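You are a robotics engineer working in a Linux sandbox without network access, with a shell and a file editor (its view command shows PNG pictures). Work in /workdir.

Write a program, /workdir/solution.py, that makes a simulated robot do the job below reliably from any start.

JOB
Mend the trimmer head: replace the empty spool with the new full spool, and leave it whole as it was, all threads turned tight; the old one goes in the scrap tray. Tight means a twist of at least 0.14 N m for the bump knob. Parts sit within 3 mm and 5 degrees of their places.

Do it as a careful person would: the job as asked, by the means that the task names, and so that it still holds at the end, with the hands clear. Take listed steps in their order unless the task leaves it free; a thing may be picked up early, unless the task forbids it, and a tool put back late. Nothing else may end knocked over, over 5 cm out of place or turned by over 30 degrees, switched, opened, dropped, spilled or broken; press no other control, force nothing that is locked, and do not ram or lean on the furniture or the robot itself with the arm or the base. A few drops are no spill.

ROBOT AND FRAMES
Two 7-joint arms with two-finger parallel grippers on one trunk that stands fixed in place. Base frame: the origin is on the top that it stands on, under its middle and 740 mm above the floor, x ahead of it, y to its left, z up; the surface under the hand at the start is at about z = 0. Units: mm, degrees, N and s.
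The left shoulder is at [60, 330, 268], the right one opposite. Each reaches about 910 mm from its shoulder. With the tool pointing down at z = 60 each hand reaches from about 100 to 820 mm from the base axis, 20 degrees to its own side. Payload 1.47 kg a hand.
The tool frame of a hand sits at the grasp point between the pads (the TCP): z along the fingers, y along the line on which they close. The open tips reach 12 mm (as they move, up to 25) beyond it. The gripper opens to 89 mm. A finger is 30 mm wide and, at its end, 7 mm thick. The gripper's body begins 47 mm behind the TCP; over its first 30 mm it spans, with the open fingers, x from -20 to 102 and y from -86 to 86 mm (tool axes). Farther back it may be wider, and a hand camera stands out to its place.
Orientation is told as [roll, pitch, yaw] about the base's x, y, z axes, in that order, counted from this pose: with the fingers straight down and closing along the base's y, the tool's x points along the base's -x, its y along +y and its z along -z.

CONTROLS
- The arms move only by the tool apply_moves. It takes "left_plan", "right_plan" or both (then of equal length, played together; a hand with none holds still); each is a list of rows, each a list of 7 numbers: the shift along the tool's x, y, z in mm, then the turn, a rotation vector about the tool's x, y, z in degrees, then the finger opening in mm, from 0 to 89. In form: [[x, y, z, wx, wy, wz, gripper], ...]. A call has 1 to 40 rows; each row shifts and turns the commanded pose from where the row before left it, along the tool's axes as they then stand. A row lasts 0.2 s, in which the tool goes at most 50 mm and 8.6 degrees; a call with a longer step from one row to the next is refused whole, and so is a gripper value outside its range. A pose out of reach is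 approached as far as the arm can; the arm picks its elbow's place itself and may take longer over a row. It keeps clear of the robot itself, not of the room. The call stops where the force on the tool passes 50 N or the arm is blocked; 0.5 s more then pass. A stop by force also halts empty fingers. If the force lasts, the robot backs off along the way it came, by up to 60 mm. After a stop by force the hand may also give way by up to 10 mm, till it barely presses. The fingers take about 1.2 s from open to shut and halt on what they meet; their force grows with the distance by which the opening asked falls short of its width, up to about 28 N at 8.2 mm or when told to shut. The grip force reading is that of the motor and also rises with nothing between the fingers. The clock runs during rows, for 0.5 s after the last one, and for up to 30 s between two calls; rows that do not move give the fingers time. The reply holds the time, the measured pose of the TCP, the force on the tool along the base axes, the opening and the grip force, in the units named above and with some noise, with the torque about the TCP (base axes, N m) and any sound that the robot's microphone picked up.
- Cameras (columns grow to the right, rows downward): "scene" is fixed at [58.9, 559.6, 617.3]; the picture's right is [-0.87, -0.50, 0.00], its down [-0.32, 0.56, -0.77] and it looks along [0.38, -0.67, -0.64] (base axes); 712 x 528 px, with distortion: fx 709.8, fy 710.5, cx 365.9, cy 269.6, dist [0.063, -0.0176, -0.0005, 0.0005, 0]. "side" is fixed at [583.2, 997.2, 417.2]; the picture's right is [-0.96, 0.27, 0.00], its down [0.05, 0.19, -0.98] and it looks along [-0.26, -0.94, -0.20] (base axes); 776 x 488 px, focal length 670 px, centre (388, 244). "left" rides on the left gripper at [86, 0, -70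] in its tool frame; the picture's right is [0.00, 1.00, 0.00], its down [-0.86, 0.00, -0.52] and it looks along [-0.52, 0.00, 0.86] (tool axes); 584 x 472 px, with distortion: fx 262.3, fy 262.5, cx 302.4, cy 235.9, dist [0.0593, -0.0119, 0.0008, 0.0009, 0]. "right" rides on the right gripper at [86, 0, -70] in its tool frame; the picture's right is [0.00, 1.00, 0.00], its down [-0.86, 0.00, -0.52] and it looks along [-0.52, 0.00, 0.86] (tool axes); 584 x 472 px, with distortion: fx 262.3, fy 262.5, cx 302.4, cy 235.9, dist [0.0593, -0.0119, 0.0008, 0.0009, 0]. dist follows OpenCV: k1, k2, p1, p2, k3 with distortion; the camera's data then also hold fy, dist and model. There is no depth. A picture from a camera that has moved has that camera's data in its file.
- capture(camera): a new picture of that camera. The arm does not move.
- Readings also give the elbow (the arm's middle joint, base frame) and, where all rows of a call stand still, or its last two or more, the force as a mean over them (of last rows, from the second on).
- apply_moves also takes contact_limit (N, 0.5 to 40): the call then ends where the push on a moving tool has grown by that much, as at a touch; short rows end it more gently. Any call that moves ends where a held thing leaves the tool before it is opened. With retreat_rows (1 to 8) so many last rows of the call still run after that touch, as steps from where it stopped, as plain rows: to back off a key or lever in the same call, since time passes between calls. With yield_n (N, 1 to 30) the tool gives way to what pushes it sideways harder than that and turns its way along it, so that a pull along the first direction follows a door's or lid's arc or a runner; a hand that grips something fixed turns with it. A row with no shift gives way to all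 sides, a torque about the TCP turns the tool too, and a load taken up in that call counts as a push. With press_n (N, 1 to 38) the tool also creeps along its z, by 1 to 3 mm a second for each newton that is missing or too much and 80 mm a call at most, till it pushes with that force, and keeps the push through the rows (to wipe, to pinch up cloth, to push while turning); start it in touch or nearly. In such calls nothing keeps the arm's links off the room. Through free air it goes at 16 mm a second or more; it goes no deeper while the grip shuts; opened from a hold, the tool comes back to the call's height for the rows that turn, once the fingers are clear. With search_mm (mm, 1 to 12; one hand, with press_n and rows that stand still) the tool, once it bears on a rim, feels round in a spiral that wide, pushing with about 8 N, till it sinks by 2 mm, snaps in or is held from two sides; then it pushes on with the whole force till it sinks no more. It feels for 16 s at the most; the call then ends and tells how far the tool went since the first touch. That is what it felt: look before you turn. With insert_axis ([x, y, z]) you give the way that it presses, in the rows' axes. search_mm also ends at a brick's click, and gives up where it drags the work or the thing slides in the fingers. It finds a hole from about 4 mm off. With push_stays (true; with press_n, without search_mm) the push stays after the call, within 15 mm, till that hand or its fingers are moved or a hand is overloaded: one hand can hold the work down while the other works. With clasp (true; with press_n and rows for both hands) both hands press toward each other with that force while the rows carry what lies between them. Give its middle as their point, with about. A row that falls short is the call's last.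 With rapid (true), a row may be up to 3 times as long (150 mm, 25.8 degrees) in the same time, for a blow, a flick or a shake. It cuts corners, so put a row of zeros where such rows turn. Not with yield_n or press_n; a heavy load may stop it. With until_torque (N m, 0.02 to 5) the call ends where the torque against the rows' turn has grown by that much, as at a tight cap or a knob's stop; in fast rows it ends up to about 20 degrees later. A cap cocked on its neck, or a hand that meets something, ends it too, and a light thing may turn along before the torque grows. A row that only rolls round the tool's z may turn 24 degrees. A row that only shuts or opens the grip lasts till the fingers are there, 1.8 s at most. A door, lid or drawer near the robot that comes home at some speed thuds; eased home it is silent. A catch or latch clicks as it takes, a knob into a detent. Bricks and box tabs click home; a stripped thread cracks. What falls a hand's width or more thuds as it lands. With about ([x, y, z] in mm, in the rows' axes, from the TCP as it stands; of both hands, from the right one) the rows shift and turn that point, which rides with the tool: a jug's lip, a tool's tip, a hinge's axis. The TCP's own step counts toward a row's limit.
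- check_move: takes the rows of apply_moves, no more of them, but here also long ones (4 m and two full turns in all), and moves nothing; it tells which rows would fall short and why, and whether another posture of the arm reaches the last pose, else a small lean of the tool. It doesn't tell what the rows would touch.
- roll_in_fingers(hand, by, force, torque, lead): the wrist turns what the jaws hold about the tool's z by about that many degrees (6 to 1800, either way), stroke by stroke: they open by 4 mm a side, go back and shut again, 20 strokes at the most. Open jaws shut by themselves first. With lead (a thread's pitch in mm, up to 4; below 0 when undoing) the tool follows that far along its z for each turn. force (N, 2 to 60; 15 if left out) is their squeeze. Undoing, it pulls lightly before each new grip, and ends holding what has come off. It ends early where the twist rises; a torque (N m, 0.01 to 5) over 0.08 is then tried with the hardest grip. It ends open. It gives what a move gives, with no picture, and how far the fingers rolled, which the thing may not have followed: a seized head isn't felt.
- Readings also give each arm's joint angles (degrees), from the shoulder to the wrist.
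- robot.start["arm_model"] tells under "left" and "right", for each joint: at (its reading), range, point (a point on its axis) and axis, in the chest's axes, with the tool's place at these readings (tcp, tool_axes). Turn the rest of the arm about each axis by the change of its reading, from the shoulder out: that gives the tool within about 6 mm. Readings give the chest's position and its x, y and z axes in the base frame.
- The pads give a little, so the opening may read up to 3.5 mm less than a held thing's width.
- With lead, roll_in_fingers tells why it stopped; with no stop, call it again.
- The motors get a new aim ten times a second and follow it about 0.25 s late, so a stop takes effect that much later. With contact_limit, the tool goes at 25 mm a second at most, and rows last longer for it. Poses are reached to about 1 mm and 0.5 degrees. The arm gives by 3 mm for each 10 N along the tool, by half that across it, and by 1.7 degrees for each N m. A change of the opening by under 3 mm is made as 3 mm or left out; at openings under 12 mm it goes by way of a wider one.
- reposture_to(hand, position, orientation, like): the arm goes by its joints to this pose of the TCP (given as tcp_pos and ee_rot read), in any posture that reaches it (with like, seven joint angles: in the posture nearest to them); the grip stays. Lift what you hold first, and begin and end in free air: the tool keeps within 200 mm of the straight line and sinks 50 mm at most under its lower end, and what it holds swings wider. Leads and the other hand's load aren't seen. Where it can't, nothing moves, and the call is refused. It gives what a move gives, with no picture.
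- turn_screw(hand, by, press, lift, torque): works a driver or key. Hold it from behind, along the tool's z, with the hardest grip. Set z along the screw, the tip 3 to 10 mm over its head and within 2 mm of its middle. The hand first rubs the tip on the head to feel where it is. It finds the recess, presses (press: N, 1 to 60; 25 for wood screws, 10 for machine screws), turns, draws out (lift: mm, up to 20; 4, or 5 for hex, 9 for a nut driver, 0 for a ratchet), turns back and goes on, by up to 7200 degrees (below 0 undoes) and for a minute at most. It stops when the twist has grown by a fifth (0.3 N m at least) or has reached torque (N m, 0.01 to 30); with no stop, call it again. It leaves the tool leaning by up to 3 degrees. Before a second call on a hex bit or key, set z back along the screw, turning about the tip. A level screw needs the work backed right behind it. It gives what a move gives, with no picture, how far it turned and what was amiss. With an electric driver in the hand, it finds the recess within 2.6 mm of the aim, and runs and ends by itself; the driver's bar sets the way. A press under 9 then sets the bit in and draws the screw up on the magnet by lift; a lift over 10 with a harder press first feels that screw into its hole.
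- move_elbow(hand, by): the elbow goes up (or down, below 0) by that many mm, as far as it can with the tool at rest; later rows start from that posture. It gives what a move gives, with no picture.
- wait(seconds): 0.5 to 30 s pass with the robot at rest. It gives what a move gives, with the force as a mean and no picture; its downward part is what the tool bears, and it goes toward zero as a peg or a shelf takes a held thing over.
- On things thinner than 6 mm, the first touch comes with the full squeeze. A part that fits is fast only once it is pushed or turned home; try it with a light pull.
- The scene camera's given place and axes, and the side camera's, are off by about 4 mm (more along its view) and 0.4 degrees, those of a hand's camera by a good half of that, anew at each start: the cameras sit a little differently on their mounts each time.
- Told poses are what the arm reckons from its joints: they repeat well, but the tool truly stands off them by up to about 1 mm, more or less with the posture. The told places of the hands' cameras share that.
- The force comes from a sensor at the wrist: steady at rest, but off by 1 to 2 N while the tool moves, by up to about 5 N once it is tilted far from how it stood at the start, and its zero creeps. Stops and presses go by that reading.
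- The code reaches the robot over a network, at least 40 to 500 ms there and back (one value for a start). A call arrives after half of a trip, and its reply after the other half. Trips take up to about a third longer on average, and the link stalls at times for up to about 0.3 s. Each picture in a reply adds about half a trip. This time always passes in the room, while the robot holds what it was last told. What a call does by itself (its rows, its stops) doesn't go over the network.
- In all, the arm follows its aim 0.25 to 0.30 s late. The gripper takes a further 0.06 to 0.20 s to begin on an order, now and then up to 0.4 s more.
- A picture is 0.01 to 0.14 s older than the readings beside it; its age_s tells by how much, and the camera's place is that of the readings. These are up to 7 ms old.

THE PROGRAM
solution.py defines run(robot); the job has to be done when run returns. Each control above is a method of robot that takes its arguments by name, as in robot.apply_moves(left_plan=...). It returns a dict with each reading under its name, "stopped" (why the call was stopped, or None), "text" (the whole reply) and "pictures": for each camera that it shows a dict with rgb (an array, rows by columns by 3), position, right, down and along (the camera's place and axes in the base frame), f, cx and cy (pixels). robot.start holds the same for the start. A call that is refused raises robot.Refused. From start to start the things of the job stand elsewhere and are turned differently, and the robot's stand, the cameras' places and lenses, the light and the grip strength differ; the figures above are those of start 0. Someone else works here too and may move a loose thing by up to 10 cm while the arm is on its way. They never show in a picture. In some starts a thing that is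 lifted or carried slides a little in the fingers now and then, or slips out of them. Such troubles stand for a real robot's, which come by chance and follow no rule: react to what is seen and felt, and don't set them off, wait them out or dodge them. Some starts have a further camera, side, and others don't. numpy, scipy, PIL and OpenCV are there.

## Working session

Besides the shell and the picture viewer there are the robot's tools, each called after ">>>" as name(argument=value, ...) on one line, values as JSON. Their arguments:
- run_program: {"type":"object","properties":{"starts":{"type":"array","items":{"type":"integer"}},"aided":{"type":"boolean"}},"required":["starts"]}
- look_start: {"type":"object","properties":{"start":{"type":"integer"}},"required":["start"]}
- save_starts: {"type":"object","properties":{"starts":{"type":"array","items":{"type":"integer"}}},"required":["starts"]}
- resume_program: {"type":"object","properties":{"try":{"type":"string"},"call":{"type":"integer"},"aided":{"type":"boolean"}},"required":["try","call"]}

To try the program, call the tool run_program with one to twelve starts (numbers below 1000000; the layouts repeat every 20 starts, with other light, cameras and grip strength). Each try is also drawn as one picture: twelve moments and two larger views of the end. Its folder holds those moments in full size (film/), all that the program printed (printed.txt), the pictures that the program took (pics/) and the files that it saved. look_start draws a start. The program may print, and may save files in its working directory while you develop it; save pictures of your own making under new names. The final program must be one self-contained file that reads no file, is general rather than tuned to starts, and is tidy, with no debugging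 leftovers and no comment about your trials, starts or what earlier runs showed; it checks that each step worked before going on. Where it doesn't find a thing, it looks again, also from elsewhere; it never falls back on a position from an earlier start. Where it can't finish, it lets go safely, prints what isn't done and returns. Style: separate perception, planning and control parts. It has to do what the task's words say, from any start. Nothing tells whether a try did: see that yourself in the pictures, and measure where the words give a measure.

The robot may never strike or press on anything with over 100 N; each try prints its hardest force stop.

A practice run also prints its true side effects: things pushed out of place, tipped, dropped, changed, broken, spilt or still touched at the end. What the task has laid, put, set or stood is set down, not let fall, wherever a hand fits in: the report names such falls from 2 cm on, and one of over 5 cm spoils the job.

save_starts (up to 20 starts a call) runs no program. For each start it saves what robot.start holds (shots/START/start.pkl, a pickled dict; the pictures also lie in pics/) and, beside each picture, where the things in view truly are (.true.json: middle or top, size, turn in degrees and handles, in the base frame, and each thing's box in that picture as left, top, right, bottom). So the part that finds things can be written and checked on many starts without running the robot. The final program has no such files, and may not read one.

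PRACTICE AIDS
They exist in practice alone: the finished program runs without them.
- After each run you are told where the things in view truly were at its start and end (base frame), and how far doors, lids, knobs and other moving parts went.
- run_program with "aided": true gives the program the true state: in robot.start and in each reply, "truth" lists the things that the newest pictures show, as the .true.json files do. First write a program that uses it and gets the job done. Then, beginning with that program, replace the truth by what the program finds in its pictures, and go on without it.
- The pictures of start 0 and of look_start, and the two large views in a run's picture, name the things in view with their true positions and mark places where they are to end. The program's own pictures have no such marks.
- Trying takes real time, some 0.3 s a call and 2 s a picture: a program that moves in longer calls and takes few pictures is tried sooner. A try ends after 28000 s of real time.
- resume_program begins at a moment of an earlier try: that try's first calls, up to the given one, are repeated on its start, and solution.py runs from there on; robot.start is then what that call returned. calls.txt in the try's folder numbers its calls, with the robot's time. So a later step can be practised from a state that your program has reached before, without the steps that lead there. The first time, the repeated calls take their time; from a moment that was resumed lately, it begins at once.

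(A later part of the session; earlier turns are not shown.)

View /workdir/v/leaf.png

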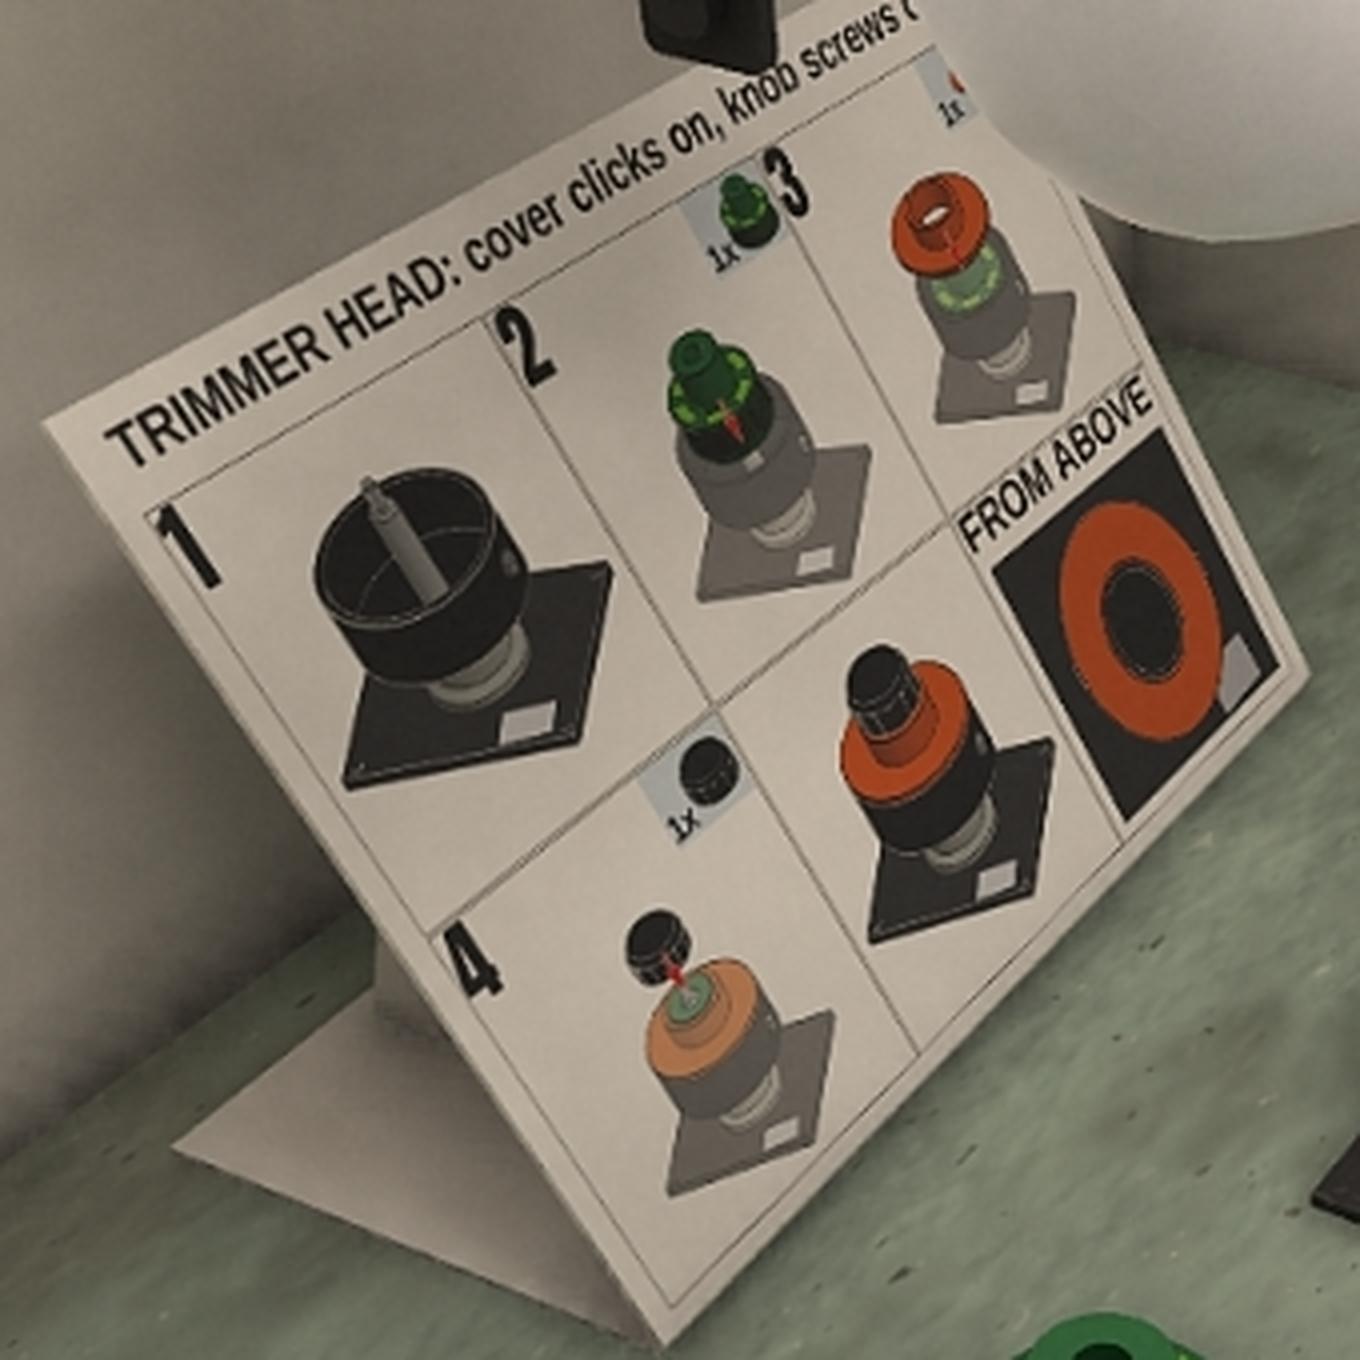

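View /workdir/v/m_scene0.png

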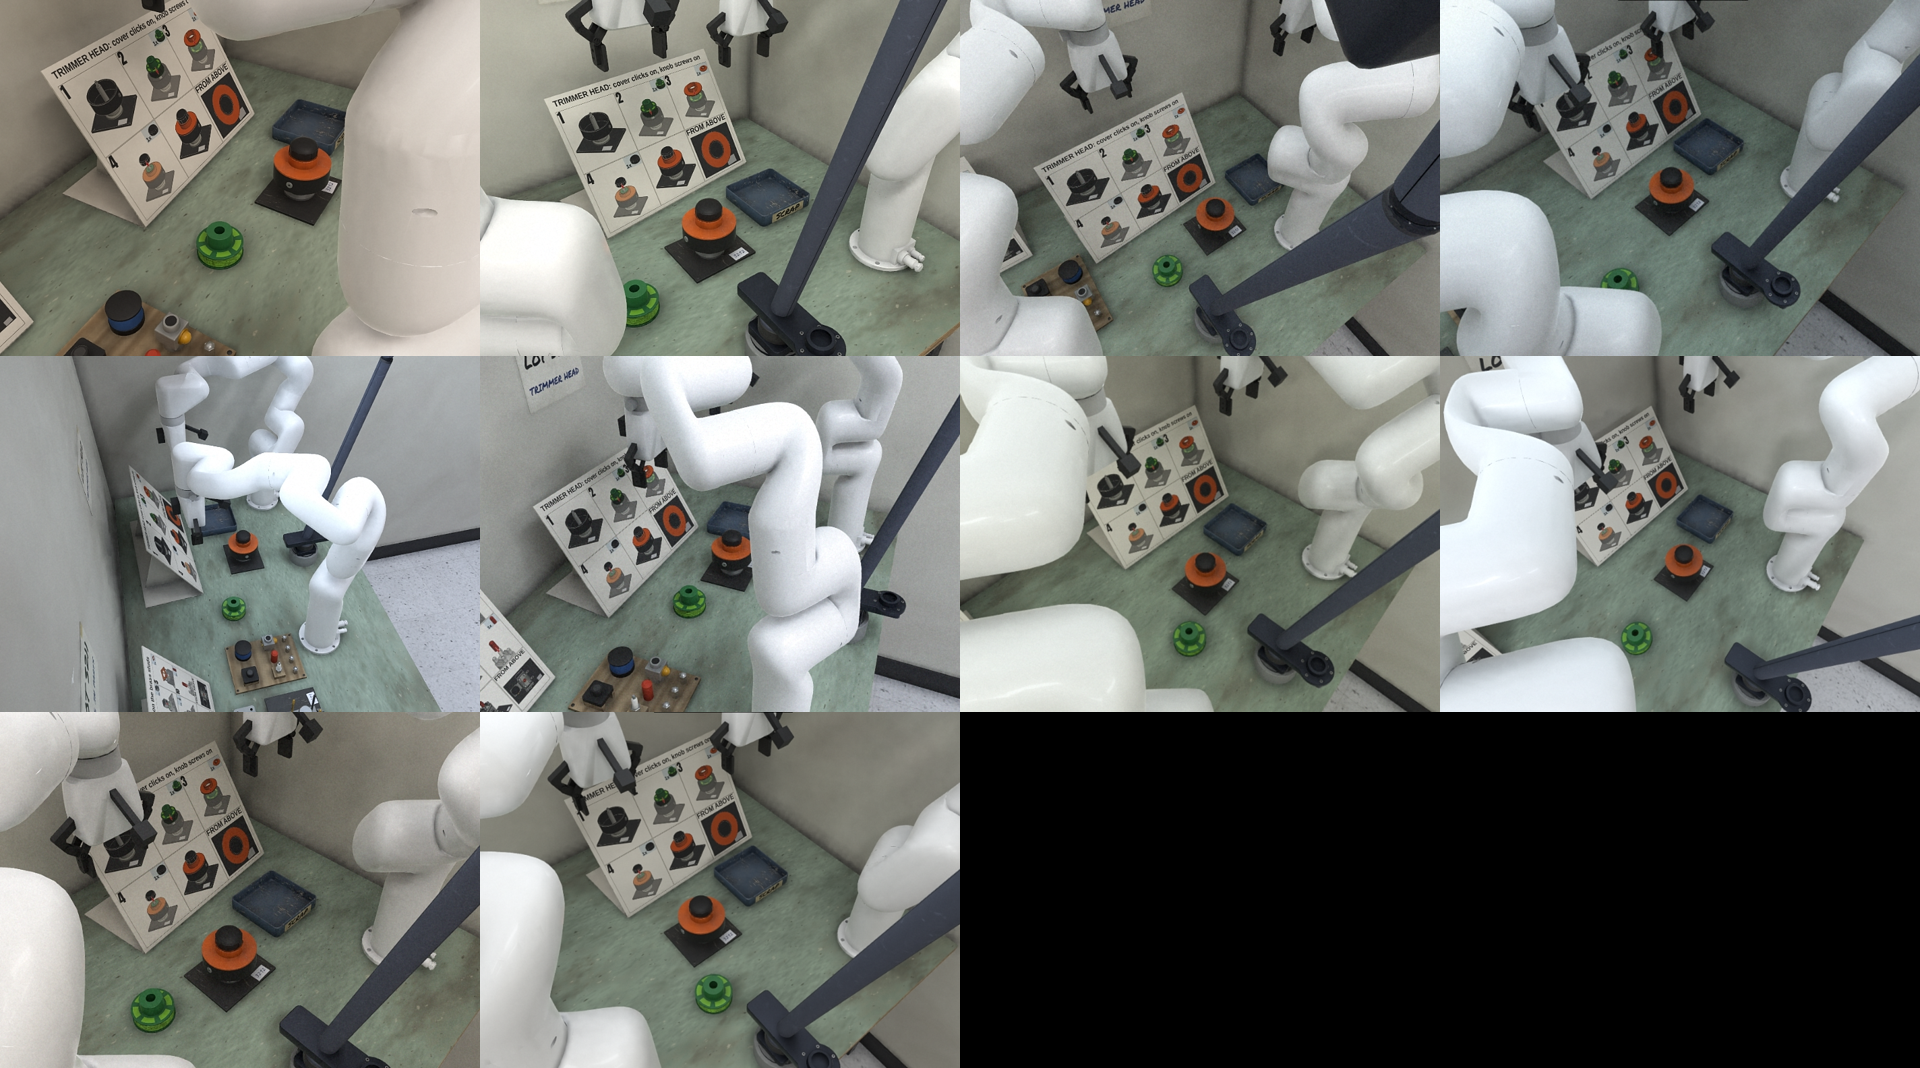

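View /workdir/v/m_scene1.png

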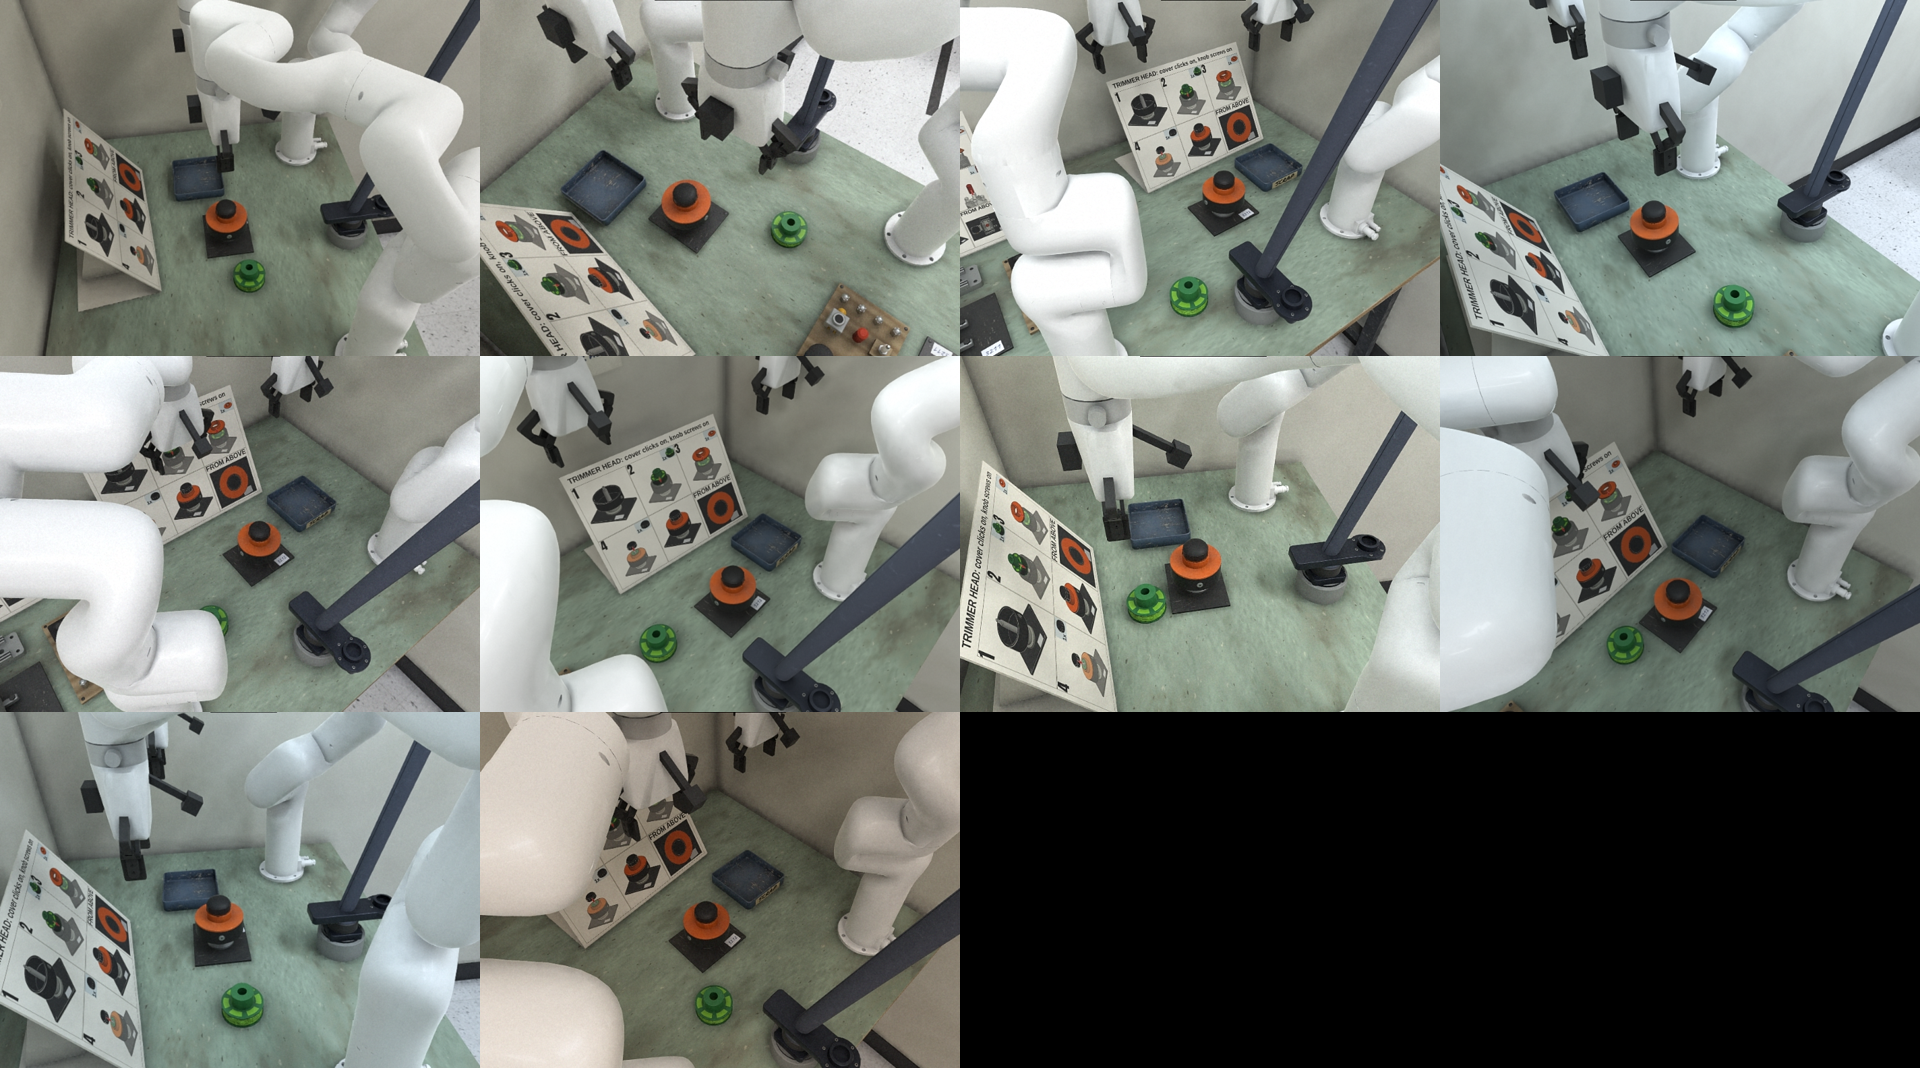

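```bash
cd /workdir; cat > /tmp/m.py <<'E'
from PIL import Image
for cam in ['left','side']:
    W,H=384,310 if cam=='left' else 242
    M=Image.new('RGB',(W*5,H*4))
    for s in range(20):
        im=Image.open(f'shots/{s}/pics/000_{cam}.png'); im.thumbnail((W,H))
        M.paste(im,((s%5)*W,(s//5)*H))
    M.save(f'v/m_{cam}.png')
M=Image.new('RGB',(1500,750))
M.paste(Image.open('shots/0/pics/000_scene.png').crop((370,180,520,340)).resize((700,750),Image.LANCZOS),(0,0))
M.paste(Image.open('shots/0/pics/000_side.png').crop((310,270,440,420)).resize((650,750),Image.LANCZOS),(720,0))
M.save('v/z.png')
E
python3 /tmp/m.py
```

```text
(no output)
```

View /workdir/v/m_left.png

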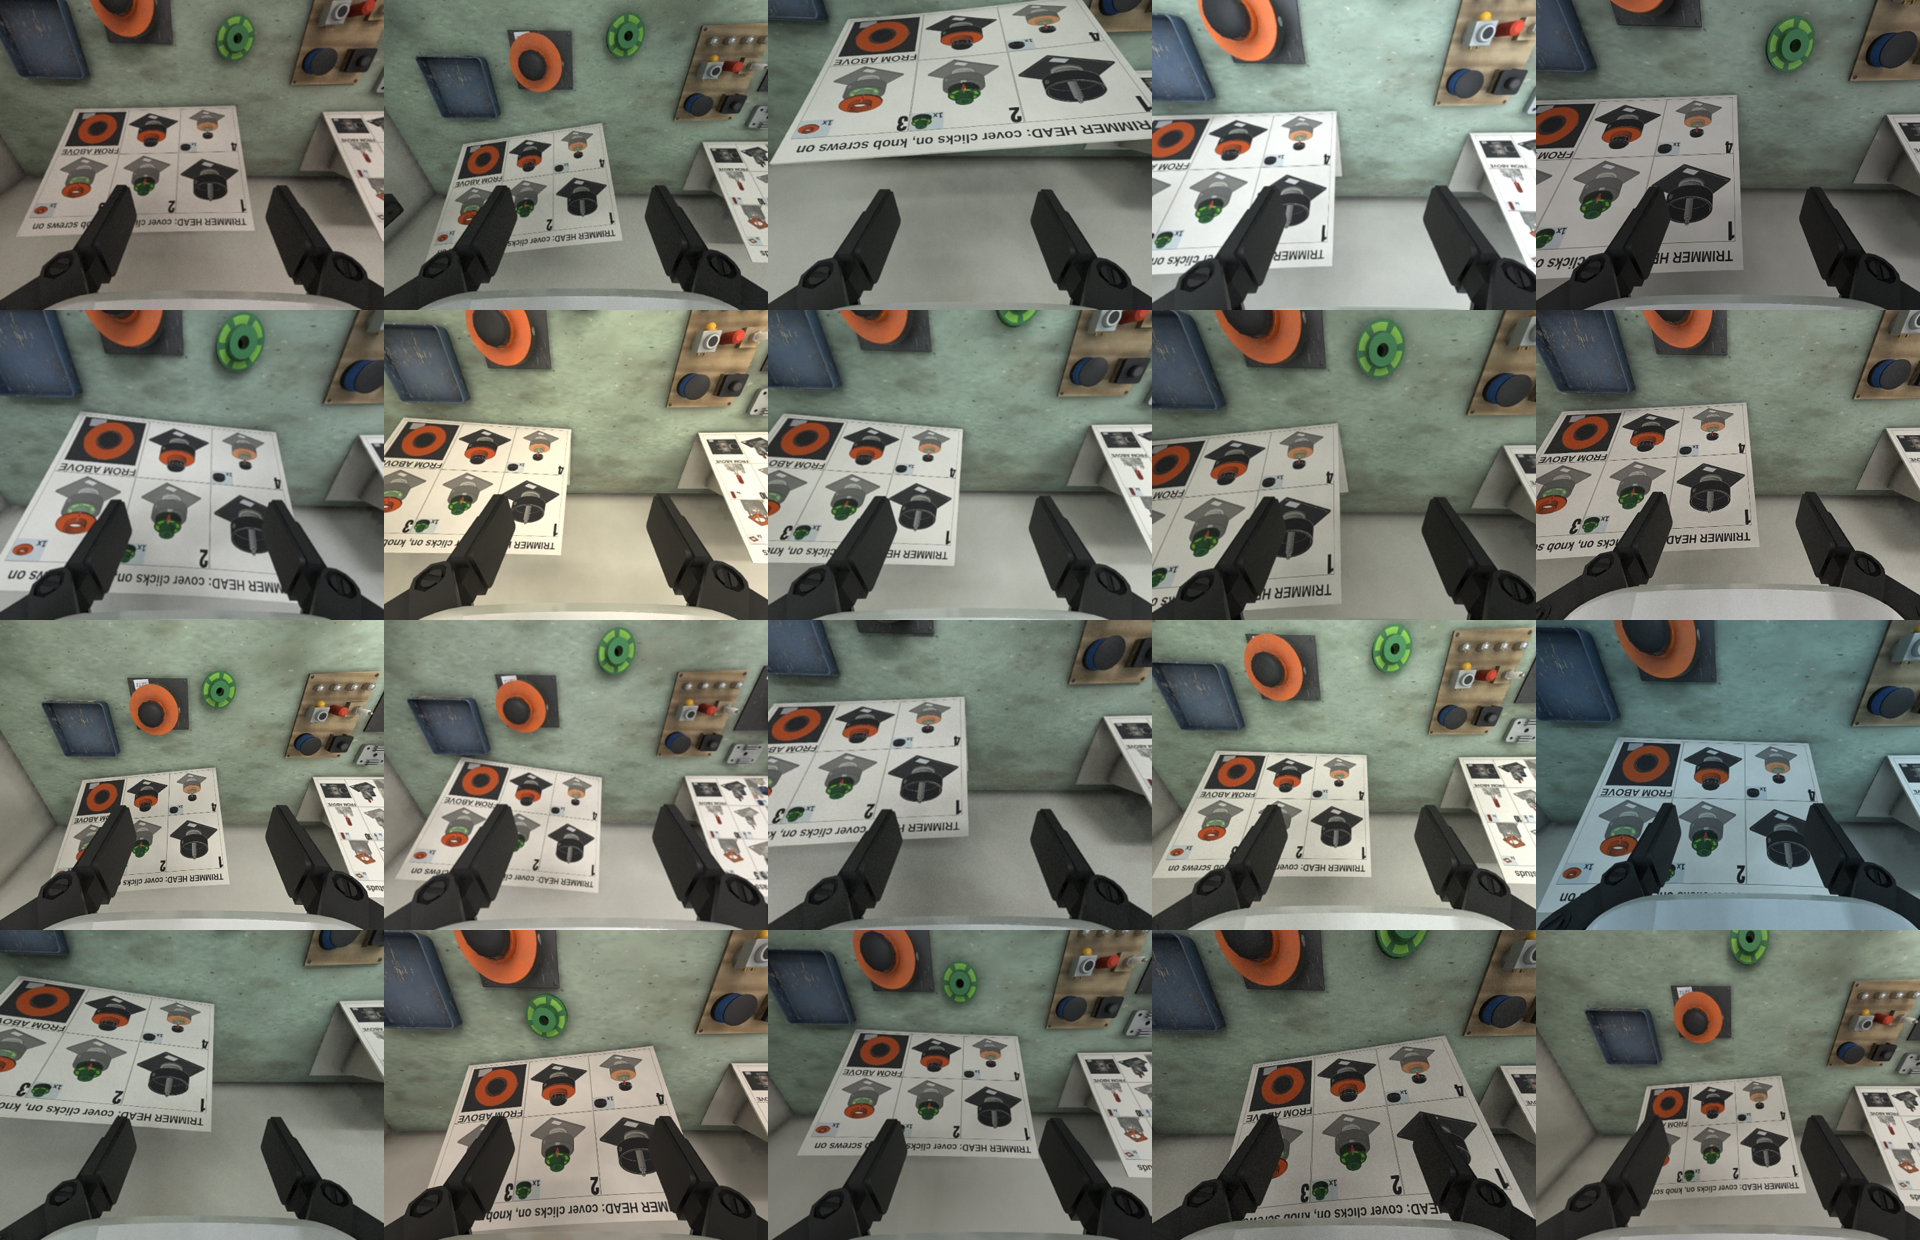

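View /workdir/v/z.png

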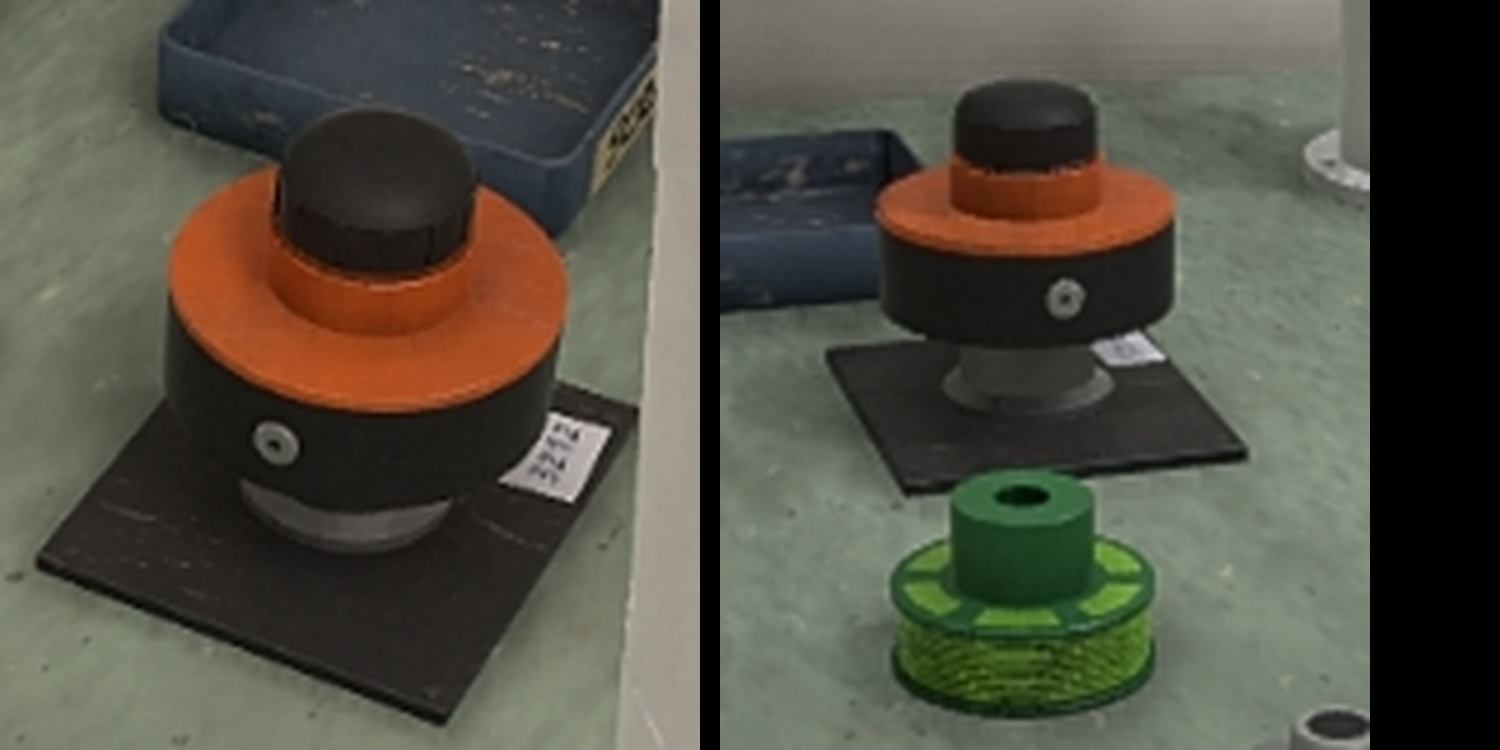

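```bash
cd /workdir; cat > lib.py <<'E'
import numpy as np, cv2, pickle
from scipy.spatial.transform import Rotation as Rot
R0=np.diag([-1.,1,-1])
def rmat(rpy): return Rot.from_euler('xyz',rpy,degrees=True).as_matrix()@R0
class X:
    def __init__(s,robot):
        s.r=robot; s.last=robot.start; s.w={'left':89.,'right':89.}; s.n=0
        for h in s.w:
            if robot.start[h+'_grip_force']>3: s.w[h]=0.
    def pos(s,h): return np.array(s.last[h+'_tcp_pos'],float)
    def R(s,h): return rmat(s.last[h+'_ee_rot'])
    def call(s,name,h=None,note='',**k):
        r=getattr(s.r,name)(**k)
        if 'clock' in r and 'left_tcp_pos' in r: s.last=r
        hs=[h] if h else ['left','right']
        print(f'[{name} {note}] t={r.get("clock")} stopped={r.get("stopped")} pics={list(r.get("pictures",{}))}')
        for h in hs:
            if h+'_tcp_pos' in r: print('   ',h,r[h+'_tcp_pos'],r[h+'_ee_rot'],'F',r[h+'_force'],'T',r[h+'_ft_torque'],'w',r[h+'_width'],'g',r[h+'_grip_force'],'q',r[h+'_joint angles'])
        ex=[l for l in r['text'].split('\n') if not l.startswith(('left_','right_','chest','clock'))]
        if ex: print('    TXT',ex)
        return r
    def rows(s,h,p,rpy=None,w=None,step=45,deg=8):
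        R=s.R(h); R1=R if rpy is None else rmat(rpy)
        if w is not None: s.w[h]=w
        d=np.array(p,float)-s.pos(h)
        rv=Rot.from_matrix(R.T@R1).as_rotvec(degrees=True)
        n=max(1,int(np.ceil(max(np.linalg.norm(d)/step,np.linalg.norm(rv)/deg))))
        out=[]
        for i in range(n):
            out.append([*map(float,R.T@d/n),*map(float,rv/n),s.w[h]])
            R=R@Rot.from_rotvec(rv/n,degrees=True).as_matrix()
        return out
    def go(s,h,p,rpy=None,w=None,step=45,**k):
        rows=s.rows(h,p,rpy,w,step)
        for i in range(0,len(rows),40):
            r=s.call('apply_moves',h,note=f'go {np.round(p,1)}',**{h+'_plan':rows[i:i+40]},**k)
        return r
    def grip(s,h,w,n=1):
        s.w[h]=w
        return s.call('apply_moves',h,note=f'grip {w}',**{h+'_plan':[[0,0,0,0,0,0,w]]*n})
    def cap(s,c,tag=None):
        r=s.r.capture(camera=c)
        if tag: pickle.dump({k:v for k,v in r.items()},open(f'{tag}.pkl','wb'))
        return r
    def truth(s,r=None):
        t=(r or s.last).get('truth')
        return t
E
cat > solution.py <<'E'
import sys; sys.path.insert(0,'/workdir')
import numpy as np
from lib import X
def run(robot):
    x=X(robot)
    print(robot.start['truth'])
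    print([a for a in dir(robot) if not a.startswith('_')])
    H=np.array([308,-100,0.])
    x.go('left',[330,250,390])
    r=x.go('right',H+[0,0,250],[0,0,0])
    print(r['text']); print(r.keys())
    r=x.cap('right','a1'); print(r['text'],r.keys())
    x.go('right',H+[0,0,160],[0,0,0])
    x.cap('right','a2')
    x.go('right',H+[0,0,111],[0,0,0],step=20)
    x.cap('right','a3'); x.cap('side','a3s')
    x.grip('right',0)
    x.cap('side','a4s')
    r=x.call('roll_in_fingers','right',hand='right',by=-90,force=30,lead=-1.5)
    print(r['text'])
    r=x.cap('side','a5s'); print(r['truth'])
E
```

```text
(no output)
```

>>> run_program(starts=[0], aided=true)

```text
start 0: the program ran to its end; ended at 32 s after 12 calls; force stops 0; side effects: none; picture: runs/002_start0/film.png
truly, at the start (base frame, mm): full spool middle [361.0, 102.0, 26.0], turned -158.0 degrees; spool cover middle [308.0, -100.0, 81.0], turned -90.0 degrees; bump knob middle [308.0, -100.0, 108.0], turned -90.0 degrees; scrap top [368.0, -300.0, 4.0], turned -90.0 degrees; scrap tray middle [368.0, -300.0, 16.0], turned -90.0 degrees; trimmer head leaflet middle [604.0, -84.0, 133.0], turned -88.0 degrees; air filter pod middle [404.0, 285.0, 28.0], turned -90.0 degrees
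truly, at the end (base frame, mm): full spool middle [361.0, 102.0, 26.0], turned -158.0 degrees; spool cover middle [308.0, -100.0, 81.0], turned -70.0 degrees; bump knob middle [308.0, -100.0, 108.0], turned -90.0 degrees; scrap top [368.0, -300.0, 4.0], turned -90.0 degrees; scrap tray middle [368.0, -300.0, 16.0], turned -90.0 degrees; trimmer head leaflet middle [604.0, -84.0, 133.0], turned -88.0 degrees; carburetor middle [322.0, 279.0, 32.0], turned -90.0 degrees; plug cap middle [320.0, 327.0, 30.0], turned -90.0 degrees; air filter pod middle [404.0, 285.0, 28.0], turned -90.0 degrees; small spark plug middle [320.0, 371.0, 39.0], turned -90.0 degrees; cap nut middle [272.0, 271.0, 20.0], turned -90.0 degrees; cap nut middle [272.0, 307.0, 20.0], turned -90.0 degrees; cap nut middle [272.0, 343.0, 20.0], turned -90.0 degrees; reed block middle [404.0, 367.0, 28.0], turned -90.0 degrees; cap nut middle [272.0, 379.0, 20.0], turned -90.0 degrees
.9]
left_elbow: [-66.0, 365.1, 535.0]
right_tcp_pos: [307.7, -98.5, 111.2]
right_ee_rot: [-0.1, 0.0, 88.8]
right_force: [0.0, -0.1, 0.1]
right_mean force: [0.08, -0.38, 0.18]
right_ft_torque: [0.02, 0.01, 0.0]
right_width: 67.6
right_grip_force: 0.1
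right_joint angles: [-22.3, -33.0, 66.5, 150.6, 39.7, 51.3, 104.1]
right_elbow: [-53.1, -231.7, 524.9]
chest position: [0.1, 0.0, 268.1]
chest axes: [[1.0, 0.0, 0.0], [0.0, 1.0, 0.0], [0.0, 0.0, 1.0]]
fingers rolled: -90.0
strokes: 4
[{'name': 'full spool', 'centre': [361.0, 102.0, 26.0], 'size': [78.0, 78.0, 51.0], 'yaw': -158.0, 'tilt': 0, 'foot_top_z': [0.0, 51.0]}, {'name': 'spool cover', 'centre': [308.0, -100.0, 81.0], 'size': [104.0, 101.0, 26.0], 'yaw': -70.0, 'tilt': 0, 'foot_top_z': [68.0, 94.0]}, {'name': 'bump knob', 'centre': [308.0, -100.0, 108.0], 'size': [50.0, 50.0, 23.0], 'yaw': -90.0, 'tilt': 0, 'foot_top_z': [96.0, 119.0]}, {'name': 'scrap', 'top': [368.0, -300.0, 4.0], 'size': [134.0, 134.0], 'yaw': -90.0}, {'name': 'scrap tray', 'centre': [368.0, -300.0, 16.0], 'size': [140.0, 140.0, 32.0], 'yaw': -90.0, 'tilt': 0, 'foot_top_z': [0.0, 32.0]}, {'name': 'trimmer head leaflet', 'centre': [604.0, -84.0, 133.0], 'size': [420.0, 193.0, 265.0], 'yaw': -88.0, 'tilt': 0, 'foot_top_z': [0.0, 265.0]}, {'name': 'carburetor', 'centre': [322.0, 279.0, 32.0], 'size': [34.0, 50.0, 48.0], 'yaw': -90.0, 'tilt': 0, 'foot_top_z': [8.0, 56.0]}, {'name': 'plug cap', 'centre': [320.0, 327.0, 30.0], 'size': [20.0, 20.0, 43.0], 'yaw': -90.0, 'tilt': 0, 'foot_top_z': [8.0, 51.0]}, {'name': 'air filter pod', 'centre': [404.0, 285.0, 28.0], 'size': [50.0, 50.0, 39.0], 'yaw': -90.0, 'tilt': 0, 'foot_top_z': [8.0, 47.0]}, {'name': 'small spark plug', 'centre': [320.0, 371.0, 39.0], 'size': [18.0, 16.0, 58.0], 'yaw': -90.0, 'tilt': 0, 'foot_top_z': [10.0, 68.0]}, {'name': 'cap nut', 'centre': [272.0, 271.0, 20.0], 'size': [15.0, 15.0, 25.0], 'yaw': -90.0, 'tilt': 0, 'foot_top_z': [8.0, 33.0]}, {'name': 'cap nut', 'centre': [272.0, 307.0, 20.0], 'size': [15.0, 15.0, 25.0], 'yaw':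 -90.0, 'tilt': 0, 'foot_top_z': [8.0, 33.0]}, {'name': 'cap nut', 'centre': [272.0, 343.0, 20.0], 'size': [15.0, 15.0, 25.0], 'yaw': -90.0, 'tilt': 0, 'foot_top_z': [8.0, 33.0]}, {'name': 'reed block', 'centre': [404.0, 367.0, 28.0], 'size': [44.0, 44.0, 36.0], 'yaw': -90.0, 'tilt': 0, 'foot_top_z': [10.0, 46.0]}, {'name': 'cap nut', 'centre': [272.0, 379.0, 20.0], 'size': [15.0, 15.0, 25.0], 'yaw': -90.0, 'tilt': 0, 'foot_top_z': [8.0, 33.0]}]
```

```bash
cd /workdir; R=runs/002_start0; ls -R $R | head -60; cat $R/calls.txt | cut -c1-200; cut -c1-400 $R/printed.txt | head -90
```

```text
runs/002_start0:
a1.pkl
a2.pkl
a3.pkl
a3s.pkl
a4s.pkl
a5s.pkl
calls.txt
film
film.png
pics
printed.txt
solution.py

runs/002_start0/film:
00_0s.png
01_0s.png
02_5s.png
03_5s.png
04_5s.png
05_5s.png
06_32s.png
07_32s.png
08_32s.png
09_32s.png
10_32s.png
11_32s.png

runs/002_start0/pics:
000_left.json
000_left.png
000_right.json
000_right.png
000_scene.json
000_scene.png
000_side.json
000_side.png
003_right.json
003_right.png
006_right.json
006_right.png
008_right.json
008_right.png
009_side.json
009_side.png
011_side.json
011_side.png
014_side.json
014_side.png
1 1.9 s apply_moves
2 3.8 s apply_moves
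3 3.9 s capture
4 5.0 s apply_moves
5 5.1 s capture
6 6.4 s apply_moves
7 6.5 s capture
8 6.6 s capture
9 8.9 s apply_moves
10 8.9 s capture
11 32.1 s roll_in_fingers
12 32.2 s capture
[{'name': 'full spool', 'centre': [361.0, 102.0, 26.0], 'size': [78.0, 78.0, 51.0], 'yaw': -158.0, 'tilt': 0, 'foot_top_z': [0.0, 51.0]}, {'name': 'spool cover', 'centre': [308.0, -100.0, 81.0], 'size': [104.0, 101.0, 26.0], 'yaw': -90.0, 'tilt': 0, 'foot_top_z': [68.0, 94.0]}, {'name': 'bump knob', 'centre': [308.0, -100.0, 108.0], 'size': [50.0, 50.0, 23.0], 'yaw': -90.0, 'tilt': 0, 'foot_top_z'
['Refused', 'start']
[apply_moves go [330 250 390]] t=1.9 stopped=None pics=[]
    left [329.3, 250.3, 389.8] [-0.1, -0.2, 0.0] F [0.6, 0.0, 0.3] T [0.01, 0.08, 0.0] w 88.8 g 0.0 q [15.6, -36.5, 0.5, 122.4, 0.4, 93.9, -164.0]
    TXT ["left joints allow a turn about the tool's z of: [100.0, -360.0]"]
[apply_moves go [ 308. -100.  250.]] t=3.8 stopped=None pics=[]
    right [307.5, -99.8, 249.4] [-0.1, 0.0, 0.0] F [0.3, 0.2, 0.2] T [-0.04, 0.05, 0.0] w 88.8 g 0.1 q [-43.7, -70.7, 55.3, 133.4, 51.8, 99.4, 173.6]
    TXT ["right joints allow a turn about the tool's z of: [0.0, -360.0]"]
clock: 3.8
left_tcp_pos: [329.9, 250.3, 389.7]
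left_ee_rot: [0.1, 0.0, 0.0]
left_force: [0.2, -0.2, 0.1]
left_ft_torque: [0.03, 0.03, 0.01]
left_width: 88.8
left_grip_force: 0.0
left_joint angles: [15.6, -36.2, 0.6, 122.2, 0.3, 94.0, -163.9]
left_elbow: [-66.0, 365.1, 535.0]
right_tcp_pos: [307.5, -99.8, 249.4]
right_ee_rot: [-0.1, 0.0, 0.0]
right_force: [0.3, 0.2, 0.2]
right_ft_torque: [-0.04, 0.05, 0.0]
right_width: 88.8
right_grip_force: 0.1
right_joint angles: [-43.7, -70.7, 55.3, 133.4, 51.8, 99.4, 173.6]
right_elbow: [-102.9, -114.9, 392.9]
right joints allow a turn about the tool's z of: [0.0, -360.0]
chest position: [0.1, 0.0, 268.1]
chest axes: [[1.0, 0.0, 0.0], [0.0, 1.0, 0.0], [0.0, 0.0, 1.0]]
dict_keys(['stopped', 'text', 'clock', 'left_tcp_pos', 'left_ee_rot', 'left_force', 'left_ft_torque', 'left_width', 'left_grip_force', 'left_joint angles', 'left_elbow', 'right_tcp_pos', 'right_ee_rot', 'right_force', 'right_ft_torque', 'right_width', 'right_grip_force', 'right_joint angles', 'right_elbow', "right joints allow a turn about the tool's z of", 'chest position', 'chest axes', 'truth',
taken dict_keys(['stopped', 'text', 'taken', 'truth', 'pictures'])
[apply_moves go [ 308. -100.  160.]] t=5.0 stopped=None pics=[]
    right [308.4, -100.1, 160.7] [0.0, 0.2, -0.1] F [-0.1, -0.5, 0.0] T [0.06, -0.01, 0.0] w 88.8 g 0.0 q [-41.0, -72.8, 66.9, 143.0, 61.4, 89.6, 172.7]
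    TXT ["right joints allow a turn about the tool's z of: [0.0, -360.0]"]
[apply_moves go [ 308. -100.  111.]] t=6.4 stopped=None pics=[]
    right [308.5, -100.4, 110.3] [0.0, 0.1, -0.1] F [0.8, 0.1, 0.2] T [-0.02, 0.11, 0.0] w 88.8 g 0.1 q [-39.7, -69.8, 75.3, 146.8, 66.9, 81.0, 172.8]
    TXT ["right joints allow a turn about the tool's z of: [0.0, -360.0]"]
[apply_moves grip 0] t=8.9 stopped=None pics=[]
    right [308.4, -100.0, 111.0] [0.2, -0.2, 0.0] F [0.3, 0.2, 0.6] T [-0.03, 0.05, 0.01] w 54.0 g 27.3 q [-39.3, -70.0, 75.1, 147.1, 67.1, 80.9, 172.8]
    TXT ["right joints allow a turn about the tool's z of: [0.0, -360.0]"]
[roll_in_fingers ] t=32.1 stopped=None pics=[]
    right [307.7, -98.5, 111.2] [-0.1, 0.0, 88.8] F [0.0, -0.1, 0.1] T [0.02, 0.01, 0.0] w 67.6 g 0.1 q [-22.3, -33.0, 66.5, 150.6, 39.7, 51.3, 104.1]
    TXT ['fingers rolled: -90.0', 'strokes: 4']
clock: 32.1
left_tcp_pos: [329.9, 250.2, 389.7]
left_ee_rot: [0.1, 0.0, 0.0]
left_force: [0.2, 0.3, -0.1]
left_mean force: [0.25, -0.02, -0.05]
left_ft_torque: [-0.04, 0.03, 0.0]
left_width: 88.8
left_grip_force: 0.0
left_joint angles: [15.6, -36.2, 0.6, 122.2, 0.3, 94.0, -163.9]
left_elbow: [-66.0, 365.1, 535.0]
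right_tcp_pos: [307.7, -98.5, 111.2]
right_ee_rot: [-0.1, 0.0, 88.8]
right_force: [0.0, -0.1, 0.1]
right_mean force: [0.08, -0.38, 0.18]
right_ft_torque: [0.02, 0.01, 0.0]
right_width: 67.6
right_grip_force: 0.1
right_joint angles: [-22.3, -33.0, 66.5, 150.6, 39.7, 51.3, 104.1]
right_elbow: [-53.1, -231.7, 524.9]
chest position: [0.1, 0.0, 268.1]
chest axes: [[1.0, 0.0, 0.0], [0.0, 1.0, 0.0], [0.0, 0.0, 1.0]]
fingers rolled: -90.0
strokes: 4
[{'name': 'full spool', 'centre': [361.0, 102.0, 26.0], 'size': [78.0, 78.0, 51.0], 'yaw': -158.0, 'tilt': 0, 'foot_top_z': [0.0, 51.0]}, {'name': 'spool cover', 'centre': [308.0, -100.0, 81.0], 'size': [104.0, 101.0, 26.0], 'yaw': -70.0, 'tilt': 0, 'foot_top_z': [68.0, 94.0]}, {'name': 'bump knob', 'centre': [308.0, -100.0, 108.0], 'size': [50.0, 50.0, 23.0], 'yaw': -90.0, 'tilt': 0, 'foot_top_z'
```

View /workdir/runs/002_start0/film.png

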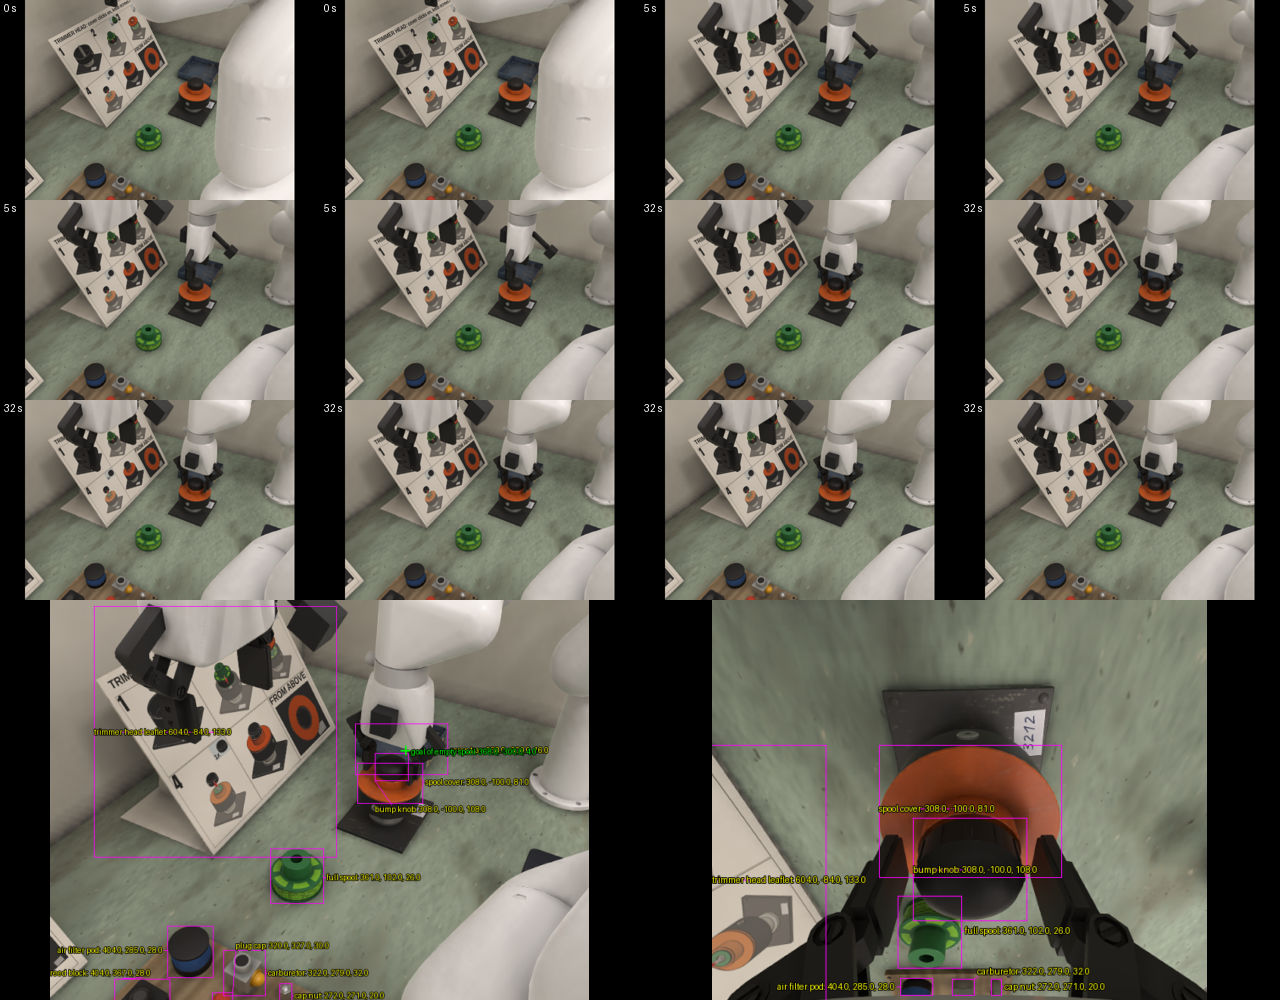

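```bash
cd /workdir; cat > mont.py <<'E'
import sys
from PIL import Image, ImageDraw
# usage: mont.py out cols scale file[:l,t,r,b] ...
out,cols,W=sys.argv[1],int(sys.argv[2]),int(sys.argv[3]); ims=[]
for a in sys.argv[4:]:
    f,*c=a.split(':'); im=Image.open(f).convert('RGB')
    if c: im=im.crop(tuple(map(int,c[0].split(','))))
    im=im.resize((W,int(im.height*W/im.width)),Image.LANCZOS)
    ImageDraw.Draw(im).text((3,3),'/'.join(f.split('/')[-3::2]),fill=(255,255,0)); ims.append(im)
H=max(i.height for i in ims); rows=(len(ims)+cols-1)//cols
M=Image.new('RGB',(W*cols,H*rows))
for i,im in enumerate(ims): M.paste(im,((i%cols)*W,(i//cols)*H))
M.save(out)
E
P=runs/002_start0/pics; python3 mont.py v/a.png 3 600 $P/003_right.png:180,40,430,290 $P/006_right.png:160,60,450,350 $P/008_right.png:130,100,480,450 $P/009_side.png:300,220,440,360 $P/011_side.png:300,220,440,360 $P/014_side.png:300,220,440,360
```

```text
(no output)
```

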